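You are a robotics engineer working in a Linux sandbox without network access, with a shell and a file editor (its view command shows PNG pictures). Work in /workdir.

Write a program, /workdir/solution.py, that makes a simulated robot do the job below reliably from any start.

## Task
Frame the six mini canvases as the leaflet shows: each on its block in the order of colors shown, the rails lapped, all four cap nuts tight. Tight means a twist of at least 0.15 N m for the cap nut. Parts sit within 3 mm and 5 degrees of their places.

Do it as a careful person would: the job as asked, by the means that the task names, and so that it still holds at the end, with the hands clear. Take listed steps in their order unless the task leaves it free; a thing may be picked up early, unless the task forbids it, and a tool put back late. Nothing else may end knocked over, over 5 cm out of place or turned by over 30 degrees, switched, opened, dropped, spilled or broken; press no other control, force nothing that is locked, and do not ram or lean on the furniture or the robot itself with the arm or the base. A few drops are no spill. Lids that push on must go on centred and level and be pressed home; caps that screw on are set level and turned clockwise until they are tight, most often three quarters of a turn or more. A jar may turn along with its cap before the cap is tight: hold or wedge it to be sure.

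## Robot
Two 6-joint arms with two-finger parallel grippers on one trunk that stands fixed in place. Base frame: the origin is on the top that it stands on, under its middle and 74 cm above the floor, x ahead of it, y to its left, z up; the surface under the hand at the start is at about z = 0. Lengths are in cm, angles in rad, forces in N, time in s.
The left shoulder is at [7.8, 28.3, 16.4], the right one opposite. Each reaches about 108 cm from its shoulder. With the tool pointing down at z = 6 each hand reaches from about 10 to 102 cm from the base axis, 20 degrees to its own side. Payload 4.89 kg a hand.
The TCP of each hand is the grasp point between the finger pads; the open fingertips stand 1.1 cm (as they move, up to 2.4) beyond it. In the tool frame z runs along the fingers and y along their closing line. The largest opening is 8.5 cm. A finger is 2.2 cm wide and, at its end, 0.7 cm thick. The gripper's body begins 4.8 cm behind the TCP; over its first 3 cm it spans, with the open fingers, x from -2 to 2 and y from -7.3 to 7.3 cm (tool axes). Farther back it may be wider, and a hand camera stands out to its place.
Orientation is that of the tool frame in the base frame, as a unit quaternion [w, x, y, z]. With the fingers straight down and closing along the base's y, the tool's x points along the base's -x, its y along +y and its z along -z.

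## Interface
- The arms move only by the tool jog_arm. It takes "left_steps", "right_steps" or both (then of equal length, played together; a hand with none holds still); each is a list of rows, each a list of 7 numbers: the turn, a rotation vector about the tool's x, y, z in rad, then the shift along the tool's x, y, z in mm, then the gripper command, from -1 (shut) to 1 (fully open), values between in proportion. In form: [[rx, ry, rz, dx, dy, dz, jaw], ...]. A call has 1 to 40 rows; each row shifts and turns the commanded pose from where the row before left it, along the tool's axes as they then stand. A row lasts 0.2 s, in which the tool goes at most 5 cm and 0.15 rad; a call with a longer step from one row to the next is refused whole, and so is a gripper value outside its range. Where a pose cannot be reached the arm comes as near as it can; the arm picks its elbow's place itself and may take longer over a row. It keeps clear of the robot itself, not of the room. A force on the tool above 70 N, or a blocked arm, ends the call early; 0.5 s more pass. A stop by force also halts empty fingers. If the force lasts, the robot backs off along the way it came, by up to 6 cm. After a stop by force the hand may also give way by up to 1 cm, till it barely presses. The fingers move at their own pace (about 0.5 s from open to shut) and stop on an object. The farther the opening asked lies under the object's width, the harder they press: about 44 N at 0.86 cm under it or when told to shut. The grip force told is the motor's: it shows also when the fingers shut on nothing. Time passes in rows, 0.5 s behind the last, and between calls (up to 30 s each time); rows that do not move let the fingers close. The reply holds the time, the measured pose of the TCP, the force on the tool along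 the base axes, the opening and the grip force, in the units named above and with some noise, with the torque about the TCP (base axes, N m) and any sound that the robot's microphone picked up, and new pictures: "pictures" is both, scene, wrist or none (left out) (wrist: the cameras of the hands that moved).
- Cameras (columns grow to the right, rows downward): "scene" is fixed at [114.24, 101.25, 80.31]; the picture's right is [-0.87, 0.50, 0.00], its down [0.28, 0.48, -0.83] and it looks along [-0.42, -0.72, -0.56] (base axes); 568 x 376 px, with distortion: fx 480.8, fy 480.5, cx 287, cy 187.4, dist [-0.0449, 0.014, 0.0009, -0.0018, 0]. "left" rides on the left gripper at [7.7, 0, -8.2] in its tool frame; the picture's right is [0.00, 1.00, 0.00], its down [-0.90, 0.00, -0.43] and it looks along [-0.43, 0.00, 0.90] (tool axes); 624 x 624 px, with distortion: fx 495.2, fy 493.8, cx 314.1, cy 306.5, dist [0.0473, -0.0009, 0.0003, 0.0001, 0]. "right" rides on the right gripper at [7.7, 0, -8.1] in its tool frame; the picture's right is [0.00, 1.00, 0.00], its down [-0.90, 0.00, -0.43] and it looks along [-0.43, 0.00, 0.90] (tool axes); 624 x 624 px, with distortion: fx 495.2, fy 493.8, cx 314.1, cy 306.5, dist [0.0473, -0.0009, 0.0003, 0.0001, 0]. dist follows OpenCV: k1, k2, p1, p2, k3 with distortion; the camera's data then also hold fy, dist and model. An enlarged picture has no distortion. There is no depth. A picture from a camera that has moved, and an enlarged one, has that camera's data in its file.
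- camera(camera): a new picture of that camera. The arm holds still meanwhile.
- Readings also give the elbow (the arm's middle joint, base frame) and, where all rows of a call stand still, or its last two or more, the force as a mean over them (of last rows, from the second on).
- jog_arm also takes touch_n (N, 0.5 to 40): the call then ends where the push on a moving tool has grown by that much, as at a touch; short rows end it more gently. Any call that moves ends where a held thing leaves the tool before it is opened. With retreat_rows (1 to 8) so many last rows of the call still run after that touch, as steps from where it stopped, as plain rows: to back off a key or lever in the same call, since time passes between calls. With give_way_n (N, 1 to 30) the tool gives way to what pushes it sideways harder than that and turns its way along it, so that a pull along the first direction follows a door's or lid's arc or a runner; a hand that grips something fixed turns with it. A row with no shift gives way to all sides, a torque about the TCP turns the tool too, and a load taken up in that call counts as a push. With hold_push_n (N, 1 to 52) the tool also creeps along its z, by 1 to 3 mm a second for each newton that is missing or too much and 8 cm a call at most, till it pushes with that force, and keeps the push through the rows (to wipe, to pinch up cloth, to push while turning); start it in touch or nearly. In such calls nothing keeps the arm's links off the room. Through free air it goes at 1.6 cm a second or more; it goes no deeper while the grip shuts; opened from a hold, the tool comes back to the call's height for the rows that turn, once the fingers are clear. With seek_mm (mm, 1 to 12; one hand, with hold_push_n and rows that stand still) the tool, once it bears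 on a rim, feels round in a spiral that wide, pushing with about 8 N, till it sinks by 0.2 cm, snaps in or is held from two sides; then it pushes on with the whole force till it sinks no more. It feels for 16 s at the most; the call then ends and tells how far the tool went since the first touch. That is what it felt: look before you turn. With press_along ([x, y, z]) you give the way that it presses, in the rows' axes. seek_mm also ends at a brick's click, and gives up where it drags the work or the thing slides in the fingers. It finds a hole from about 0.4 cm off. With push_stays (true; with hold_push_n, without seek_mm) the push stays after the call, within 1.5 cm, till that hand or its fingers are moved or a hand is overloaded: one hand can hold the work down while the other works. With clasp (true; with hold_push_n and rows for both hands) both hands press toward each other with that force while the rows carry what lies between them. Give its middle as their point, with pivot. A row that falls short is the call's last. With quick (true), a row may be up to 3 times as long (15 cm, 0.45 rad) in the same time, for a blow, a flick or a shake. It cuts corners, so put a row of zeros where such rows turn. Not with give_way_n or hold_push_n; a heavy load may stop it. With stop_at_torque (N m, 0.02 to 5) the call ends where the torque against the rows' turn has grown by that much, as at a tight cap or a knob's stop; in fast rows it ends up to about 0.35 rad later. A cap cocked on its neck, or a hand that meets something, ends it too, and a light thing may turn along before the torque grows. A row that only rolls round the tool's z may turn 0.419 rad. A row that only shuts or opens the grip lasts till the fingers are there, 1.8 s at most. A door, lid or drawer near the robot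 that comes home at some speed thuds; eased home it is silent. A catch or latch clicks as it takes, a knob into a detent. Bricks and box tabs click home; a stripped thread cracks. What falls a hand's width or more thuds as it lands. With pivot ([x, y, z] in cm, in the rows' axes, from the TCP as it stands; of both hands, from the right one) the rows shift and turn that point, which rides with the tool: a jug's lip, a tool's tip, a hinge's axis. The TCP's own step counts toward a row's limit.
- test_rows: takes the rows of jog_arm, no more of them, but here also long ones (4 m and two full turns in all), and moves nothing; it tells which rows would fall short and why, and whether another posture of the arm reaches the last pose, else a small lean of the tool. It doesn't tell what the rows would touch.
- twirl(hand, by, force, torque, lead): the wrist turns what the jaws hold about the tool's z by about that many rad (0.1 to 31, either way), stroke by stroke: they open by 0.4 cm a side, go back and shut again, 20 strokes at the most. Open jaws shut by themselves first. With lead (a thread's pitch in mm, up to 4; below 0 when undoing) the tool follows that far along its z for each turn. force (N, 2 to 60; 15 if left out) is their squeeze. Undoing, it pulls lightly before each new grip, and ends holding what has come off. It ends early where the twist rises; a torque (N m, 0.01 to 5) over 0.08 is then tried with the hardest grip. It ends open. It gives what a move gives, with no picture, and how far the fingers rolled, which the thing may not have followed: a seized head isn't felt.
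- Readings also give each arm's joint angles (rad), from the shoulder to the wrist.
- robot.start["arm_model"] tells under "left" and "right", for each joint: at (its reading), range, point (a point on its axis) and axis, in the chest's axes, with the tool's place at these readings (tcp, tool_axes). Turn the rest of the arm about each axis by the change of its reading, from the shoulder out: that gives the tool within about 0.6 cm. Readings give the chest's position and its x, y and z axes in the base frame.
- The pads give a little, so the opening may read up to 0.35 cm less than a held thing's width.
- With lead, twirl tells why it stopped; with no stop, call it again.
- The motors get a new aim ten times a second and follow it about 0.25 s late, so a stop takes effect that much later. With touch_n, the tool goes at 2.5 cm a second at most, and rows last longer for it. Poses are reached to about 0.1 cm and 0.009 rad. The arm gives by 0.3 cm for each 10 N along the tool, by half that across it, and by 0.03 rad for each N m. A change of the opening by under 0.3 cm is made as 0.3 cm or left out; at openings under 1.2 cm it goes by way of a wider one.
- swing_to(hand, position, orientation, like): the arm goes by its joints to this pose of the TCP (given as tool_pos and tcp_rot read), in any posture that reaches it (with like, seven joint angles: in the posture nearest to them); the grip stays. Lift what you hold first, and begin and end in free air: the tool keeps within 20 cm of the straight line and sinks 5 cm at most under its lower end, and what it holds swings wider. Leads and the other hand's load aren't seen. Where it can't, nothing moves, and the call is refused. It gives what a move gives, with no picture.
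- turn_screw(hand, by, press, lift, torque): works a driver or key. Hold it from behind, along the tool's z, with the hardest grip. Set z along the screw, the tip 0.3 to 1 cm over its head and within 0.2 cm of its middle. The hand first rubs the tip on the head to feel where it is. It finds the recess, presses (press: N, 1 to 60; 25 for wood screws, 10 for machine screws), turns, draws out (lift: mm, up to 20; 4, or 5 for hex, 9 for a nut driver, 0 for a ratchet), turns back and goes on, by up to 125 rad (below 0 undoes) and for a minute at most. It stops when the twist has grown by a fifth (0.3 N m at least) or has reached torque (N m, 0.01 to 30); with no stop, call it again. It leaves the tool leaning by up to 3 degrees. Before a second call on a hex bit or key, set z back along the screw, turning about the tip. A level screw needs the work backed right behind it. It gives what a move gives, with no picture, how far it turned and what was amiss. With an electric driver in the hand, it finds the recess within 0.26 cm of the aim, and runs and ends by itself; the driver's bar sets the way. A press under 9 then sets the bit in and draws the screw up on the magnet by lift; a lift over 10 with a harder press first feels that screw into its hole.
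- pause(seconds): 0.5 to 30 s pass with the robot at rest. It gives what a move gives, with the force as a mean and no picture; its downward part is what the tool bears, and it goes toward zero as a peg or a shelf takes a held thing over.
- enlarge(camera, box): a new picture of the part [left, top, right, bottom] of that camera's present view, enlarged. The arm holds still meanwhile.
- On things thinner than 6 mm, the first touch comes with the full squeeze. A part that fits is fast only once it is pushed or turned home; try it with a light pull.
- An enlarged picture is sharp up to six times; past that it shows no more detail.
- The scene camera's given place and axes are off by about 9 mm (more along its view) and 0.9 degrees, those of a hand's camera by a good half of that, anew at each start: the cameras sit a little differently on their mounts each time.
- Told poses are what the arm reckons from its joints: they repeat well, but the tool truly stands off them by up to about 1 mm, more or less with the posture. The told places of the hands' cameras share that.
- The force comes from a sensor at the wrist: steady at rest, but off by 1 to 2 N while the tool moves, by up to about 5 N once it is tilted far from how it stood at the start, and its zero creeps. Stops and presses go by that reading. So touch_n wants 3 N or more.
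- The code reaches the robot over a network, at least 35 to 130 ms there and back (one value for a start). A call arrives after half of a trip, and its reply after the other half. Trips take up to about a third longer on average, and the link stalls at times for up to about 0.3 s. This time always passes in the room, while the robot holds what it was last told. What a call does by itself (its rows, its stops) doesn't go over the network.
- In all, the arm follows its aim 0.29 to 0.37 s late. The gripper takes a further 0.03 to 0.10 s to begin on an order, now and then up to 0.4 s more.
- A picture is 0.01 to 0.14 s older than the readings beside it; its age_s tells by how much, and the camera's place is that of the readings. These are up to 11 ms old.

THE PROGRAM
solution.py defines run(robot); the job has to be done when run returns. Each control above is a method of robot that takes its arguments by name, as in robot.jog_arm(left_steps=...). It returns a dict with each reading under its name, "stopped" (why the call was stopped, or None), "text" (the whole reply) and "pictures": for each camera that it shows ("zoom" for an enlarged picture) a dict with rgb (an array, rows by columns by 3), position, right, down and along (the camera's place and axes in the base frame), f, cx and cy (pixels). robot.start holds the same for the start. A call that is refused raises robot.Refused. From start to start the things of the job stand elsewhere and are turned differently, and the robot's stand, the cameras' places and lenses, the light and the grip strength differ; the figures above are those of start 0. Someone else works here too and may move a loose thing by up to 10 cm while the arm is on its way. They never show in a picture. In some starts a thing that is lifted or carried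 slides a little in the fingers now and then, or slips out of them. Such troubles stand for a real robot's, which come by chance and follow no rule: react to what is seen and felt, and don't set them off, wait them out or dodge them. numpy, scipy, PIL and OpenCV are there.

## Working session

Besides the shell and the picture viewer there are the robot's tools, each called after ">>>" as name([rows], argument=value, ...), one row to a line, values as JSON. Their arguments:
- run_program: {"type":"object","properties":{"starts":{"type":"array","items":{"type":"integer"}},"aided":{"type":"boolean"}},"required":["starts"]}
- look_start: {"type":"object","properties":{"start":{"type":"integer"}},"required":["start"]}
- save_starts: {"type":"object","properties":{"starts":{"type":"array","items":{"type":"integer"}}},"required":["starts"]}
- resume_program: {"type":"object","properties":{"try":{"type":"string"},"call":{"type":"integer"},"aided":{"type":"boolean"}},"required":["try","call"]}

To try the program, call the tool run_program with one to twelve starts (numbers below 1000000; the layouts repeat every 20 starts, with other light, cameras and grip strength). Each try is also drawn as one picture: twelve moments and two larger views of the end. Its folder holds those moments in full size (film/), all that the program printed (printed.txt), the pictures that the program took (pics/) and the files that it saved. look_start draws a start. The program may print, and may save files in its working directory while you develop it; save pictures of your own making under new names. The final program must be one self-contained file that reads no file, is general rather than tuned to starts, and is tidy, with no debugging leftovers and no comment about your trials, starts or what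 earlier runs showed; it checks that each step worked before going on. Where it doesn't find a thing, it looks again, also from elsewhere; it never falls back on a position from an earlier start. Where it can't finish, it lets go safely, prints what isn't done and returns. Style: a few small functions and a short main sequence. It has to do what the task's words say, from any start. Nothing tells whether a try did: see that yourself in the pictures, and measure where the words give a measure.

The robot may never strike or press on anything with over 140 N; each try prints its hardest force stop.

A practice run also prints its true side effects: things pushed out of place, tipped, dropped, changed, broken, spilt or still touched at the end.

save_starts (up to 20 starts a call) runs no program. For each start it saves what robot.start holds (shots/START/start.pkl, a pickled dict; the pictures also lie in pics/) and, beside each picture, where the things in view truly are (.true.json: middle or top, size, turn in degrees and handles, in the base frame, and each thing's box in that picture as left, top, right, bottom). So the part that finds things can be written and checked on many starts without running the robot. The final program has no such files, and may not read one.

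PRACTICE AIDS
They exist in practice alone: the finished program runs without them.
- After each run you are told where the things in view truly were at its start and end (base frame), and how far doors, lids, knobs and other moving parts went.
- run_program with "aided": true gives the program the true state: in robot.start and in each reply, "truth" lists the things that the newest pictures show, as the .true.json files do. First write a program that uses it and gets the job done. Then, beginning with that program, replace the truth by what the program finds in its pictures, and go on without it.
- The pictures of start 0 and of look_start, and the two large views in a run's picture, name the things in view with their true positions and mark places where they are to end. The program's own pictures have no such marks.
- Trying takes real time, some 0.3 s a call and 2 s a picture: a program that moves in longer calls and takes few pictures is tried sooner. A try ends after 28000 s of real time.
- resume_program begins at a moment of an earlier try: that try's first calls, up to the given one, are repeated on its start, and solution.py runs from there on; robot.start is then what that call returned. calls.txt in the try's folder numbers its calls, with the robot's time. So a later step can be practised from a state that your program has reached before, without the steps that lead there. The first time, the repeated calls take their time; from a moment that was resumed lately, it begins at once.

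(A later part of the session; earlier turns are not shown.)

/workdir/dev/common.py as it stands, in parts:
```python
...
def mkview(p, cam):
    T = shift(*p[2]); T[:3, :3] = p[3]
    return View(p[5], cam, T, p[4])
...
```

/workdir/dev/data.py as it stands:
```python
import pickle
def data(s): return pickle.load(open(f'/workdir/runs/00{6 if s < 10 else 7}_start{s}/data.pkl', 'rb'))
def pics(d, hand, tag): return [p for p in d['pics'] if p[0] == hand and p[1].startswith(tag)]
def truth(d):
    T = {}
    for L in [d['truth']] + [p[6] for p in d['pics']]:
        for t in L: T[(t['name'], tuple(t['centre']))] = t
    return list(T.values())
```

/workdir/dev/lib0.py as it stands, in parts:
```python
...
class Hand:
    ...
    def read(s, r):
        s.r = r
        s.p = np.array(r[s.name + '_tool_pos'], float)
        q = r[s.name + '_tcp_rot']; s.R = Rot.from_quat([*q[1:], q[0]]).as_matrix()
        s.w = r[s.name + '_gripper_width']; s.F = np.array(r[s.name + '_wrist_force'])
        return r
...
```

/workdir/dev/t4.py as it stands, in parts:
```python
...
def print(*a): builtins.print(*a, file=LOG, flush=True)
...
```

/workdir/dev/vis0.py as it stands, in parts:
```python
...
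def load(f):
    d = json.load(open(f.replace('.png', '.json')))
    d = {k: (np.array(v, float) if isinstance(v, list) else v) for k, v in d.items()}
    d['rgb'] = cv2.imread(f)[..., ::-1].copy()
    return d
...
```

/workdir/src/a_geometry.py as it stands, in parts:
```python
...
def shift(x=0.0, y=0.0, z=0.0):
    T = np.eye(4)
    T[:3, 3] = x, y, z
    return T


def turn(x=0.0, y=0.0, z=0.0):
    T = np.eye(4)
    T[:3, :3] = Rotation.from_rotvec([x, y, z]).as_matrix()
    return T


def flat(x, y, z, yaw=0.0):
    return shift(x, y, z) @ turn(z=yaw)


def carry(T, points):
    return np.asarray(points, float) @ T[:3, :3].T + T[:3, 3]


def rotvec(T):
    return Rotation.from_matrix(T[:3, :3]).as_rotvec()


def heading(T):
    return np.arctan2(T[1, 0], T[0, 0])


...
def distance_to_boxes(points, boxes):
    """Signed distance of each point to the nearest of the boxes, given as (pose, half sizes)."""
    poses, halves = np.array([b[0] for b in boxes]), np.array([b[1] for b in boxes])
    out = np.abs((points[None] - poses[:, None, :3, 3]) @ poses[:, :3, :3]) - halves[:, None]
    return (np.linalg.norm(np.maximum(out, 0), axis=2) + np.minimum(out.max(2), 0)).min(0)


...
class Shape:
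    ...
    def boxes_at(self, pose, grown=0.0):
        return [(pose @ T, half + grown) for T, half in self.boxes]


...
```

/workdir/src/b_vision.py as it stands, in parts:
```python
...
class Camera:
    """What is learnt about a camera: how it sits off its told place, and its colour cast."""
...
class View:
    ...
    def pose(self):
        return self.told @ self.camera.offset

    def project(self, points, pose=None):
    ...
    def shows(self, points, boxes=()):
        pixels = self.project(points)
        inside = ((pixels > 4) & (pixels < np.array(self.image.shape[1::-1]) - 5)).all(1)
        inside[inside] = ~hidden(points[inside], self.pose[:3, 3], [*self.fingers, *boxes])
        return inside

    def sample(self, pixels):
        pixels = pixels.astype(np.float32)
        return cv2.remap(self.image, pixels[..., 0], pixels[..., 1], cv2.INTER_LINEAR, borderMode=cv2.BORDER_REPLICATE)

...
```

View /workdir/dev/v.png

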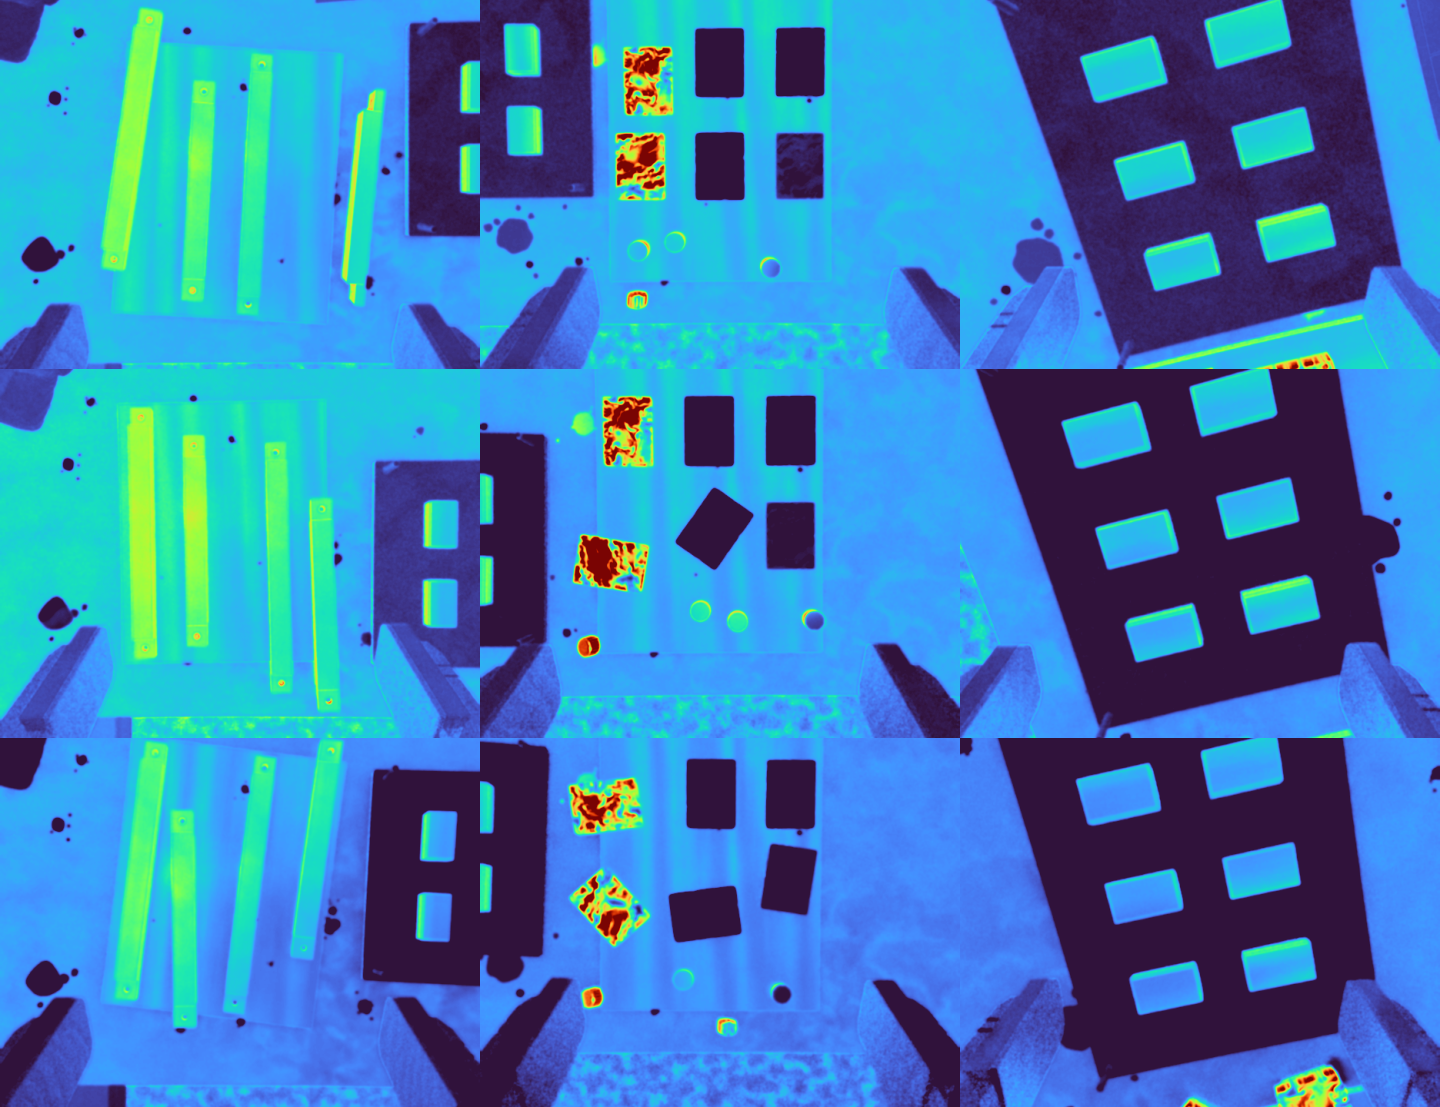

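```bash
cd /workdir && python3 - <<'E'
import sys; sys.path.insert(0,'dev')
from data import *
import numpy as np, cv2
names={}
ims=[]
print(truth(data(0))[0]); print(truth(data(0))[-2])
for s in range(20):
    d=data(s)
    for t in truth(d):
        if not any(k in t['name'] for k in ('canvas','rail','nut')):
            names.setdefault(t['name'],[]).append((s,t['centre'],t['yaw']))
    ims.append(cv2.resize(d['scene']['rgb'][40:376,100:568,::-1],(390,280),interpolation=cv2.INTER_AREA))
for k,v in names.items():
    print(k,len(v))
    if 'leaf' in k or 'backb' in k:
        print('   ',v)
cv2.imwrite('dev/v.png',np.vstack([np.hstack(ims[i:i+4]) for i in range(0,20,4)]))
E
```

```text
{'name': 'frame backboard', 'centre': [56.8, 1.0, 2.2], 'size': [27.4, 22.6, 4.3], 'yaw': -174.0, 'tilt': 0, 'foot_top_z': [0.0, 4.3]}
{'name': 'parts board', 'centre': [58.6, -27.9, 0.5], 'size': [23.0, 29.0, 0.9], 'yaw': 94.0, 'tilt': 0, 'foot_top_z': [0.0, 0.9]}Traceback (most recent call last):
  File "<stdin>", line 11, in <module>
KeyError: 'yaw'
```

View /workdir/dev/v.png

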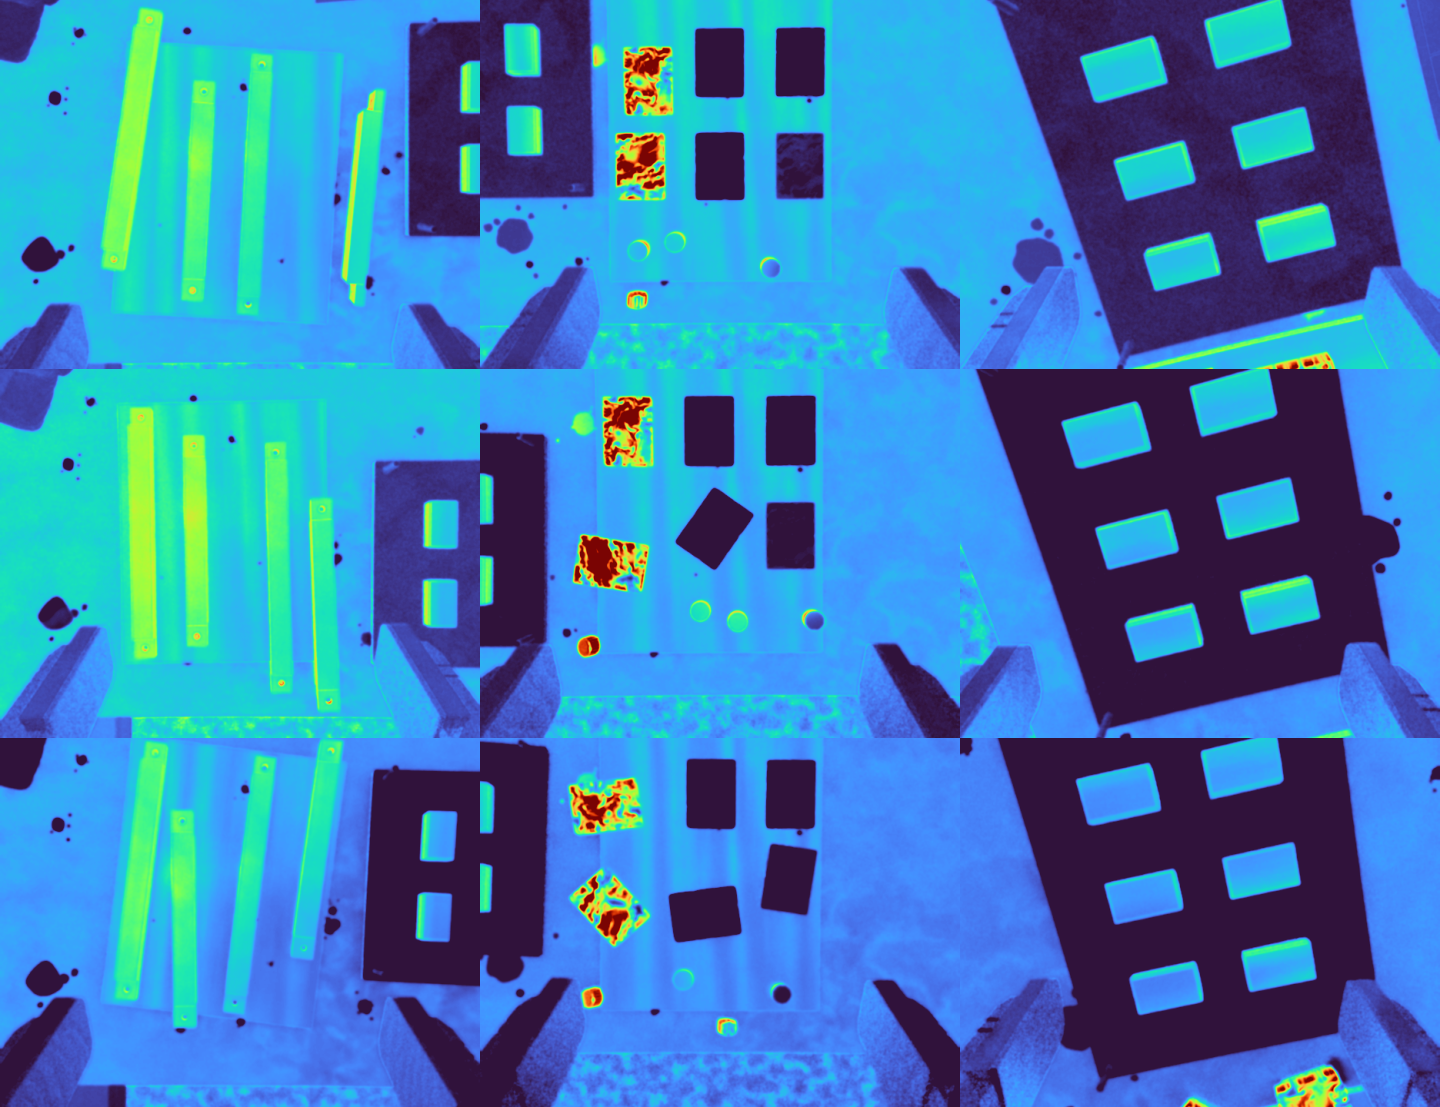

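```bash
cd /workdir && python3 - <<'E'
import sys; sys.path.insert(0,'dev')
from data import *
import numpy as np, cv2
names={}
ims=[]
for s in range(20):
    d=data(s)
    for t in truth(d):
        if not any(k in t['name'] for k in ('canvas','rail','nut')):
            names.setdefault(t['name'],[]).append((s,t['centre'],t.get('yaw')))
    ims.append(cv2.resize(d['scene']['rgb'][40:376,100:568,::-1],(390,280),interpolation=cv2.INTER_AREA))
for k,v in names.items():
    print(k,len(v))
    if 'parts' not in k:
        print('   ',v[:22])
cv2.imwrite('dev/v.png',np.vstack([np.hstack(ims[i:i+4]) for i in range(0,20,4)]))
E
```

```text
frame backboard 20
    [(0, [56.8, 1.0, 2.2], -174.0), (1, [50.2, 0.6, 2.2], -12.0), (2, [58.5, 0.1, 2.2], 77.0), (3, [47.6, 3.5, 2.2], 90.0), (4, [50.2, 0.1, 2.2], 92.0), (5, [53.9, -4.0, 2.2], 1.0), (6, [52.7, 5.9, 2.2], -158.0), (7, [65.9, 3.9, 2.2], -91.0), (8, [55.7, -0.2, 2.2], 89.0), (9, [59.2, 1.0, 2.2], 17.0), (10, [54.7, 1.4, 2.2], 92.0), (11, [56.6, 0.2, 2.2], -103.0), (12, [51.1, 1.0, 2.2], 78.0), (13, [55.2, 5.2, 2.2], 92.0), (14, [54.7, -0.1, 2.2], -173.0), (15, [50.4, 1.2, 2.2], 91.0), (16, [49.0, -0.4, 2.2], -83.0), (17, [50.3, -0.7, 2.2], 88.0), (18, [54.7, 4.1, 2.2], 93.0), (19, [46.8, 2.7, 2.2], 93.0)]
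parts board 40
leaflet 16
    [(1, [20.5, 6.7, 13.3], 88.0), (1, [20.8, 2.7, 13.3], 90.0), (3, [22.7, 0.2, 13.3], 95.0), (4, [25.4, 10.0, 13.3], 90.0), (5, [25.8, -2.3, 13.3], 91.0), (6, [22.5, -2.2, 13.3], 86.0), (12, [19.9, -4.7, 13.3], 98.0), (13, [24.6, 6.3, 13.3], 105.0), (13, [25.4, 6.2, 13.3], 103.0), (13, [26.0, 5.7, 13.3], 103.0), (14, [23.3, -1.9, 13.3], 87.0), (15, [24.5, 0.3, 13.3], 88.0), (16, [21.3, 1.2, 13.3], 98.0), (17, [21.1, -3.4, 13.3], 87.0), (18, [23.4, 12.6, 13.3], 88.0), (19, [21.8, -2.8, 13.3], 89.0)]
paint-stained t-shirt 3
    [(3, [29.0, -53.5, 5.4], None), (7, [34.0, -48.5, 5.4], None), (13, [34.0, -48.5, 5.4], None)]
```

View /workdir/dev/v.png

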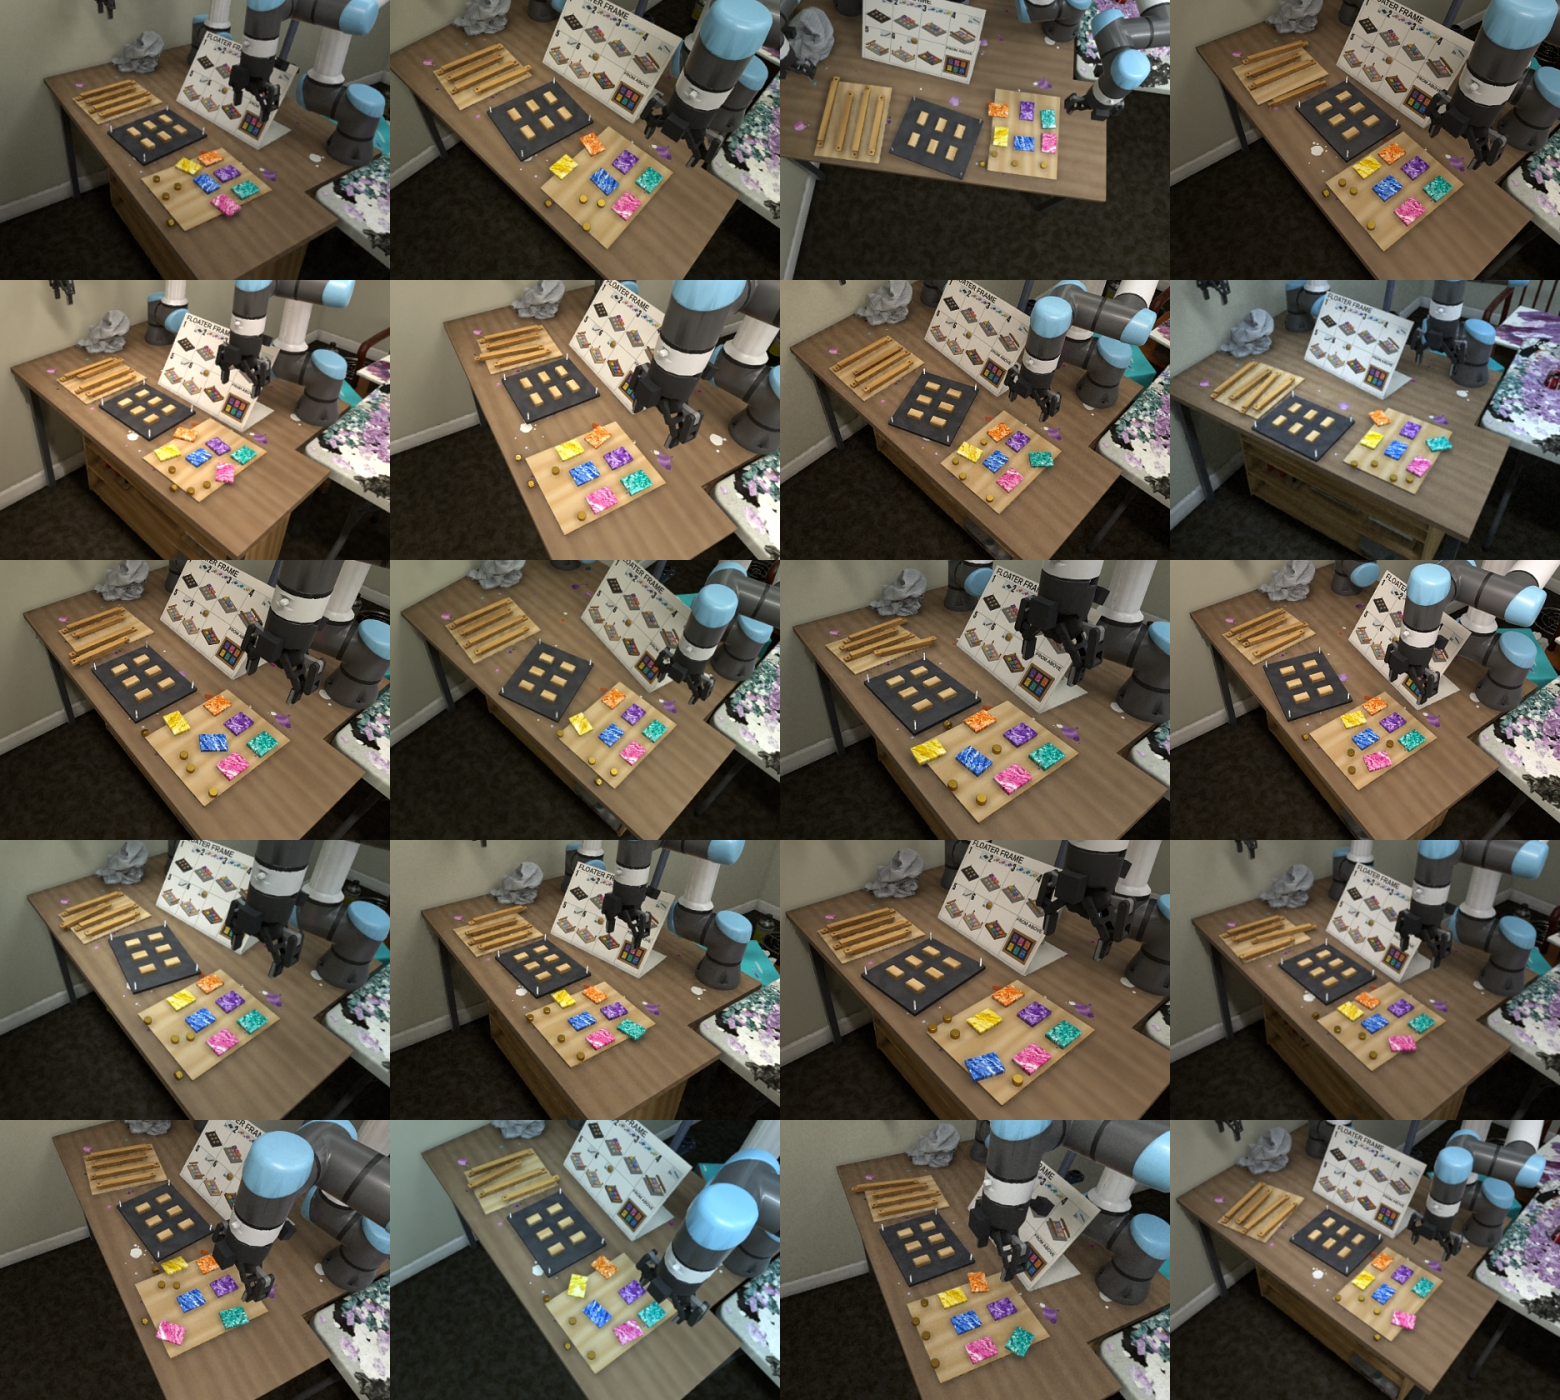

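```bash
cd /workdir && ls shots/0 shots/0/pics && cat > src/d_arm.py <<'E'


# ---------------------------------------------------------------- the arm's links

class Arm:
    """An arm's kinematics, and spheres that fill its links."""

    def __init__(self, model, chest):
        self.moving = np.linalg.norm(model["axis"], axis=1) > 0.5
        self.at, self.range = np.array(model["at"])[self.moving], np.array(model["range"])[self.moving]
        self.axes = np.array(model["axis"])[self.moving] @ chest[:3, :3].T
        self.axes /= np.linalg.norm(self.axes, axis=1, keepdims=True)
        self.points = carry(chest, model["point"])[self.moving]
        self.tool = shift(*model["tcp"])
        self.tool[:3, :3] = Rotation.from_matrix(np.transpose(model["tool_axes"])).as_matrix()
        self.tool = chest @ self.tool
        _, shoulder, elbow, wrist_1, wrist_2, flange = self.points
        outer_elbow = elbow - self.axes[1] * ((elbow - shoulder) @ self.axes[1])
        wrist_3 = flange + self.axes[5] * ((wrist_2 - flange) @ self.axes[5])
        links = [(1, shoulder, outer_elbow, 5.2), (2, elbow, wrist_1, 4.2), (3, wrist_1, wrist_2, 4.5),
                 (4, wrist_2, wrist_3, 4.5), (5, wrist_3, flange, 4.5)]
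        self.links = [(joint, np.linspace(a, b, 2 + int(np.linalg.norm(b - a) / 3)), radius) for joint, a, b, radius in links]

    def frames(self, joints):
        """How each link is displaced from where the model has it."""
        turns, T, out = Rotation.from_rotvec(self.axes * (joints - self.at)[:, None]).as_matrix(), np.eye(4), []
        for R, point in zip(turns, self.points):
            step = np.eye(4)
            step[:3, :3], step[:3, 3] = R, point - R @ point
            T = T @ step
            out.append(T)
        return np.array(out)

    def follow(self, joints, tool):
        """The joint angles near the given ones that put the tool at this pose, or None."""
        for _ in range(12):
            frames = self.frames(joints)
            now = frames[-1] @ self.tool
            error = np.r_[tool[:3, 3] - now[:3, 3], rotvec(tool @ now.T * (np.arange(4) < 3)) if False else
                          Rotation.from_matrix(tool[:3, :3] @ now[:3, :3].T).as_rotvec()]
            if np.abs(error * [1, 1, 1, 20, 20, 20]).max() < 0.2:
                return joints
            axes = np.einsum("jab,jb->ja", frames[:, :3, :3], self.axes)
            points = np.einsum("jab,jb->ja", frames[:, :3, :3], self.points) + frames[:, :3, 3]
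            step = np.linalg.lstsq(np.c_[np.cross(axes, now[:3, 3] - points), axes].T, error, rcond=None)[0]
            joints = joints + step * min(1, 0.6 / np.abs(step[:5]).max())
        return None

    def clearance(self, joints, boxes):
        frames = self.frames(joints)
        points = np.concatenate([carry(frames[joint], centres) for joint, centres, _ in self.links])
        radii = np.concatenate([np.full(len(centres), radius) for _, centres, radius in self.links])
        return (distance_to_boxes(points, boxes) - radii).min()
E
cat >> dev/data.py <<'E'
import json, glob
def shot(s): return pickle.load(open(f'/workdir/shots/{s}/start.pkl', 'rb'))
def shot_truth(s):
    T = {}
    for f in sorted(glob.glob(f'/workdir/shots/{s}/**/*.true.json', recursive=True)):
        L = json.load(open(f)); L = L if isinstance(L, list) else L.get('things', L)
        for t in L: T[(t['name'], tuple(t['centre']))] = t
    return list(T.values())
E
python3 - <<'E'
import sys; sys.path.insert(0,'dev')
from data import *
for s in range(20):
    print(s,[(t['centre'],t.get('yaw'),t.get('size')) for t in shot_truth(s) if 'leaf' in t['name']], shot(s)['arm_model']['left']['point'][0], shot(s)['chest position'])
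E
```

```text
shots/0:
pics
start.pkl

shots/0/pics:
000_left.json
000_left.png
000_left.true.json
000_right.json
000_right.png
000_right.true.json
000_scene.json
000_scene.png
000_scene.true.json
0 [] [6.0, 42.0, 0.0] [-0.01, -0.01, 16.41]
1 [] [6.0, 42.0, 0.0] [-0.01, -0.01, 16.39]
2 [] [6.0, 42.0, 0.0] [-0.03, -0.01, 16.4]
3 [] [6.0, 42.0, 0.0] [0.02, 0.0, 16.41]
4 [] [6.0, 42.0, 0.0] [-0.0, -0.0, 16.39]
5 [] [6.0, 42.0, 0.0] [-0.01, -0.01, 16.4]
6 [([22.5, -2.2, 13.3], 86.0, [42.0, 19.3, 26.5])] [6.0, 42.0, 0.0] [-0.01, 0.0, 16.39]
7 [] [6.0, 42.0, 0.0] [-0.0, 0.0, 16.39]
8 [] [6.0, 42.0, 0.0] [-0.01, 0.01, 16.41]
9 [] [6.0, 42.0, 0.0] [0.03, 0.01, 16.4]
10 [] [6.0, 42.0, 0.0] [-0.01, -0.0, 16.4]
11 [] [6.0, 42.0, 0.0] [0.03, 0.0, 16.4]
12 [] [6.0, 42.0, 0.0] [-0.0, -0.02, 16.4]
13 [([24.6, 6.3, 13.3], 105.0, [42.0, 19.3, 26.5])] [6.0, 42.0, 0.0] [0.02, -0.0, 16.38]
14 [] [6.0, 42.0, 0.0] [-0.01, 0.01, 16.41]
15 [] [6.0, 42.0, 0.0] [0.01, -0.01, 16.38]
16 [] [6.0, 42.0, 0.0] [0.01, -0.0, 16.41]
17 [] [6.0, 42.0, 0.0] [-0.01, 0.01, 16.41]
18 [] [6.0, 42.0, 0.0] [0.01, 0.0, 16.41]
19 [] [6.0, 42.0, 0.0] [0.0, -0.0, 16.4]
```

```bash
cd /workdir && python3 - <<'E'
import re
s=open('src/d_arm.py').read()
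s=s.replace('''rotvec(tool @ now.T * (np.arange(4) < 3)) if False else
                          Rotation.from_matrix(tool[:3, :3] @ now[:3, :3].T).as_rotvec()]''','rotvec(tool @ inv(now))]')
open('src/d_arm.py','w').write(s)
E
cat > dev/t_arm.py <<'E'
from common import *
def leaflet_pose(x, y, yaw):
    h = LEAFLET_HEIGHT / 2
    return flat(x, y, 0, np.radians(yaw)) @ shift(0, -9.65, 0) @ turn(x=LEAFLET_SLOPE) @ shift(0, h, 0)
DOWN = turn(y=PI)
for s in range(20):
    d = data(s); T = truth(d); st = shot(s)
    L = [t for t in T if 'leaf' in t['name']]
    if not L: continue
    P = leaflet_pose(*L[0]['centre'][:2], L[0]['yaw']); boxes = LEAFLET.boxes_at(P)
    B = [t for t in d['truth'] if 'backb' in t['name']][0]; Bp = flat(*B['centre'][:2], 0, np.radians(B['yaw']))
    print('==', s, L[0]['centre'], L[0]['yaw'], B['centre'], B['yaw'])
    for h in ('left', 'right'):
        a = Arm(st['arm_model'][h], shift(*st['chest position']))
        def c(p):
            q = a.follow(a.at, shift(*p) @ DOWN)
            return -99 if q is None else a.clearance(q, boxes)
        f = lambda ps: ' '.join(f'{c(p):5.1f}' for p in ps)
        print(f'{h:5}', 'studs', f([carry(Bp, (x, y, 4)) for x, y in STUDS]), '| blocks', f([carry(Bp, (x, y, 4.5)) for x, y in BLOCKS]), '| nuts', f([t['centre'] for t in d['truth'] if 'nut' in t['name']]), '| rails', f([t['centre'] for t in d['truth'] if 'rail' in t['name']]) if h == 'right' else f([t['centre'] for t in d['truth'] if 'canv' in t['name']]))
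E
cd dev && python3 t_arm.py
```

```text
== 1 [20.5, 6.7, 13.3] 88.0 [50.2, 0.6, 2.2] -12.0
left  studs   8.6   7.7   1.3   0.7 | blocks   7.2   5.3   3.1   8.2   5.9   3.6 | nuts  -3.0  -2.8  -1.4  -1.7 | rails   1.7  -2.0   4.0   0.9  -0.7   0.0
right studs   7.8  11.3   8.6   4.3 | blocks  11.3   9.3   7.4  12.7  10.7   9.0 | nuts -99.0  -3.4  -4.8 -99.0 | rails  10.0   9.7   9.8  10.4
== 3 [22.7, 0.2, 13.3] 95.0 [47.6, 3.5, 2.2] 90.0
left  studs   3.0   7.7   4.4   7.3 | blocks   8.9   9.2   8.9   6.1   6.3   6.3 | nuts   2.7   2.0   3.4   3.0 | rails   3.9   5.8   4.1   4.2   3.8
right studs   6.8   5.3   4.4   9.0 | blocks  11.3  11.8  11.2   9.0   8.6   8.0 | nuts  -2.0  -4.9 -99.0  -3.9 | rails   5.5   5.7   6.3   6.8
== 4 [25.4, 10.0, 13.3] 90.0 [50.2, 0.1, 2.2] 92.0
left  studs   4.5   8.3   5.5   5.6 | blocks  10.8  10.9  10.8   7.7   8.1   7.9 | nuts  -0.6   1.4  -0.6   0.2 | rails   5.2   1.5   6.7   3.4   3.2   3.5
right studs  13.3   7.8   8.1   7.6 | blocks  11.8  12.1  12.4  14.7  13.9  12.5 | nuts -99.0 -99.0 -99.0 -99.0 | rails  14.6  15.0  15.2  15.3
== 5 [25.8, -2.3, 13.3] 91.0 [53.9, -4.0, 2.2] 1.0
left  studs   8.8   7.3   1.1   5.6 | blocks  12.4   9.8   7.1  11.5   8.7   5.7 | nuts   4.0   5.0   6.2   6.9 | rails   8.9   7.3   9.6   7.4   8.0   7.2
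right studs   6.4   8.0   4.3   3.3 | blocks  11.7   9.0   6.3  11.4   9.0   6.5 | nuts  -5.2 -99.0  -5.2 -99.0 | rails   4.8   5.3   5.1   6.5
== 6 [22.5, -2.2, 13.3] 86.0 [52.7, 5.9, 2.2] -158.0
left  studs   6.7   3.1   5.3  10.9 | blocks   6.3   8.4  10.7   7.6   9.7  11.9 | nuts   5.5   5.4   7.2   6.1 | rails   7.3   6.4   8.2   6.3   6.9   6.5
right studs  -0.2  -0.4   7.7   7.6 | blocks   2.1   4.6   6.9   2.5   5.2   7.7 | nuts  -5.0 -99.0   0.7 -99.0 | rails   2.1   3.1   3.1   3.3
== 12 [19.9, -4.7, 13.3] 98.0 [51.1, 1.0, 2.2] 78.0
left  studs   3.2  10.2   6.4   9.6 | blocks   8.8   9.0   8.9   6.1   6.8   7.1 | nuts   8.0   7.9   7.2   8.3 | rails   8.2   8.4   8.5   7.6   8.5   7.9
right studs   3.8   8.5   1.0   8.3 | blocks   8.6   8.2   7.4   5.8   5.4   4.4 | nuts -99.0 -99.0  -5.3 -99.0 | rails   0.7   0.8   2.9   3.6
== 13 [24.6, 6.3, 13.3] 105.0 [55.2, 5.2, 2.2] 92.0
left  studs  -1.3   5.4  -1.2   4.3 | blocks   3.8   3.7   3.3   1.0   1.2   0.8 | nuts  -1.7  -0.6  -2.1  -1.1 | rails  -0.5  -0.6   0.4  -0.7  -0.3  -1.2
right studs  10.4   7.1   3.6  12.8 | blocks  13.6  15.0  13.9  12.4  11.3   9.6 | nuts  -4.5 -99.0 -99.0 -99.0 | rails  13.6  12.9  13.3  12.9
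== 14 [23.3, -1.9, 13.3] 87.0 [54.7, -0.1, 2.2] -173.0
left  studs   5.2   1.1   8.2  11.2 | blocks   5.1   7.8  10.3   6.4   8.9  11.3 | nuts   5.6   4.8   5.9   6.1 | rails   8.2   6.4   9.7   7.0   7.1   5.6
right studs  -0.0   1.0   9.8   8.9 | blocks   3.0   5.4   7.8   2.8   5.5   8.1 | nuts  -3.1  -3.1  -0.2 -99.0 | rails   2.6   2.8   3.4   3.5
== 15 [24.5, 0.3, 13.3] 88.0 [50.4, 1.2, 2.2] 91.0
left  studs   4.4   9.1   6.4   6.2 | blocks  11.0  11.5  11.5   7.9   8.4   8.5 | nuts   3.6   4.1   4.6   4.4 | rails   7.6   5.1   7.9   6.1   6.0   5.8
right studs   5.6   7.7   3.1   8.6 | blocks  10.6  10.5   9.9   7.7   7.4   6.7 | nuts  -1.9  -4.5 -99.0 -99.0 | rails   5.1   5.3   7.0   5.2
== 16 [21.3, 1.2, 13.3] 98.0 [49.0, -0.4, 2.2] -83.0
left  studs   8.4   2.7   6.6  -0.3 | blocks   4.2   3.7   2.9   6.7   6.4   5.6 | nuts   1.9   1.6   2.0   2.2 | rails   3.1   2.6   4.2   2.7   3.0   2.3
right studs   9.4   4.9   7.3   6.1 | blocks   8.2   8.4   8.4  11.4  11.5  11.2 | nuts  -0.4   1.9 -99.0   1.1 | rails   5.8   6.1   6.7   6.9
== 17 [21.1, -3.4, 13.3] 87.0 [50.3, -0.7, 2.2] 88.0
left  studs   2.9  11.2   6.3   9.3 | blocks   9.9  10.5  10.7   6.7   7.5   8.0 | nuts   5.9   5.9   5.1   6.5 | rails   7.9   6.9   9.1   6.9   7.2   6.7
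right studs   1.3   7.4   0.4   7.5 | blocks   6.1   6.3   6.0   3.4   3.4   3.2 | nuts -99.0  -4.5  -3.9 -99.0 | rails   0.6   0.4   1.6   3.5
== 18 [23.4, 12.6, 13.3] 88.0 [54.7, 4.1, 2.2] 93.0
left  studs   1.7   9.5   2.5   8.8 | blocks   7.9   7.9   7.7   4.8   5.0   4.9 | nuts   1.1  -0.7  -1.2  -2.3 | rails   2.8  -0.8   5.6   2.8  -0.5   1.2
right studs  13.3  13.6   5.7  13.1 | blocks  16.3  15.3  13.7  14.0  12.6  10.6 | nuts  -0.2 -99.0 -99.0 -99.0 | rails  16.0  16.1  16.2  15.9
== 19 [21.8, -2.8, 13.3] 89.0 [46.8, 2.7, 2.2] 93.0
left  studs   4.7   8.7   7.2   5.3 | blocks  11.1  11.6  11.2   8.0   8.8   9.0 | nuts   4.9   5.7   5.9   6.1 | rails   7.5   6.5   8.8   6.6   6.8   6.4
right studs   3.5   7.2   2.8   7.9 | blocks   8.6   8.7   8.5   5.8   5.8   5.6 | nuts  -4.0  -4.0 -99.0 -99.0 | rails   1.2   1.5   2.3   3.0
```

```bash
cd /workdir/dev && cat > t_sym.py <<'E'
from common import *
cal = pickle.load(open('cal.pkl', 'rb'))
def patch(o, a, b, na, nb):
    return np.array(o) + np.linspace(0, 1, nb)[:, None, None] * np.array(b) + np.linspace(0, 1, na)[None, :, None] * np.array(a)
faces = [patch((-14, 11.5, 1.4), (28, 0, 0), (0, -23, 0), 560, 460), patch((-14, 11.5, 2.85), (28, 0, 0), (0, -23, 0), 560, 460),
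         patch((-14, -11.3, 1.8), (28, 0, 0), (0, 0, -2), 560, 40), patch((14, 11.3, 1.8), (-28, 0, 0), (0, 0, -2), 560, 40),
         patch((13.7, -14, 1.8), (0, 28, 0), (0, 0, -2), 560, 40), patch((-13.7, 14, 1.8), (0, -28, 0), (0, 0, -2), 560, 40)]
normals = [(0,0,1),(0,0,1),(0,-1,0),(0,1,0),(1,0,0),(-1,0,0)]
tot = [np.zeros(f.shape) for f in faces]; cnt = [np.zeros(f.shape[:2]) + 1e-6 for f in faces]
for s in range(20):
    d = data(s); B = [t for t in d['truth'] if 'backb' in t['name']][0]
    for h in ('left', 'right'):
        cam = Camera(); cam.offset, cam.cast, P = cal[s, h]
        if np.cos(heading(P) - np.radians(B['yaw'])) < 0: P = P @ turn(z=PI)
        for p in pics(d, h, 'cal')[::2] + pics(d, h, 'zone')[:1]:
            v = mkview(p, cam)
            for k, f in enumerate(faces):
                W = carry(P, f); e = v.pose[:3, 3] - W.mean((0, 1))
                if (P[:3, :3] @ normals[k]) @ e / np.linalg.norm(e) < .25: continue
                m = v.shows(W[::4, ::4].reshape(-1, 3)).reshape(W[::4, ::4].shape[:2]).repeat(4, 0).repeat(4, 1)
                tot[k] += v.sample(v.project(W)) * m[..., None]; cnt[k] += m
ims = [np.clip((t / c[..., None] / 255) ** .6 * 280, 0, 255).astype(np.uint8)[..., ::-1] for t, c in zip(tot, cnt)]
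cv2.imwrite('v.png', np.vstack([np.hstack(ims[:2]), np.hstack(ims[2:4]), np.hstack(ims[4:])]))
E
python3 t_sym.py
```

```text
(no output)
```

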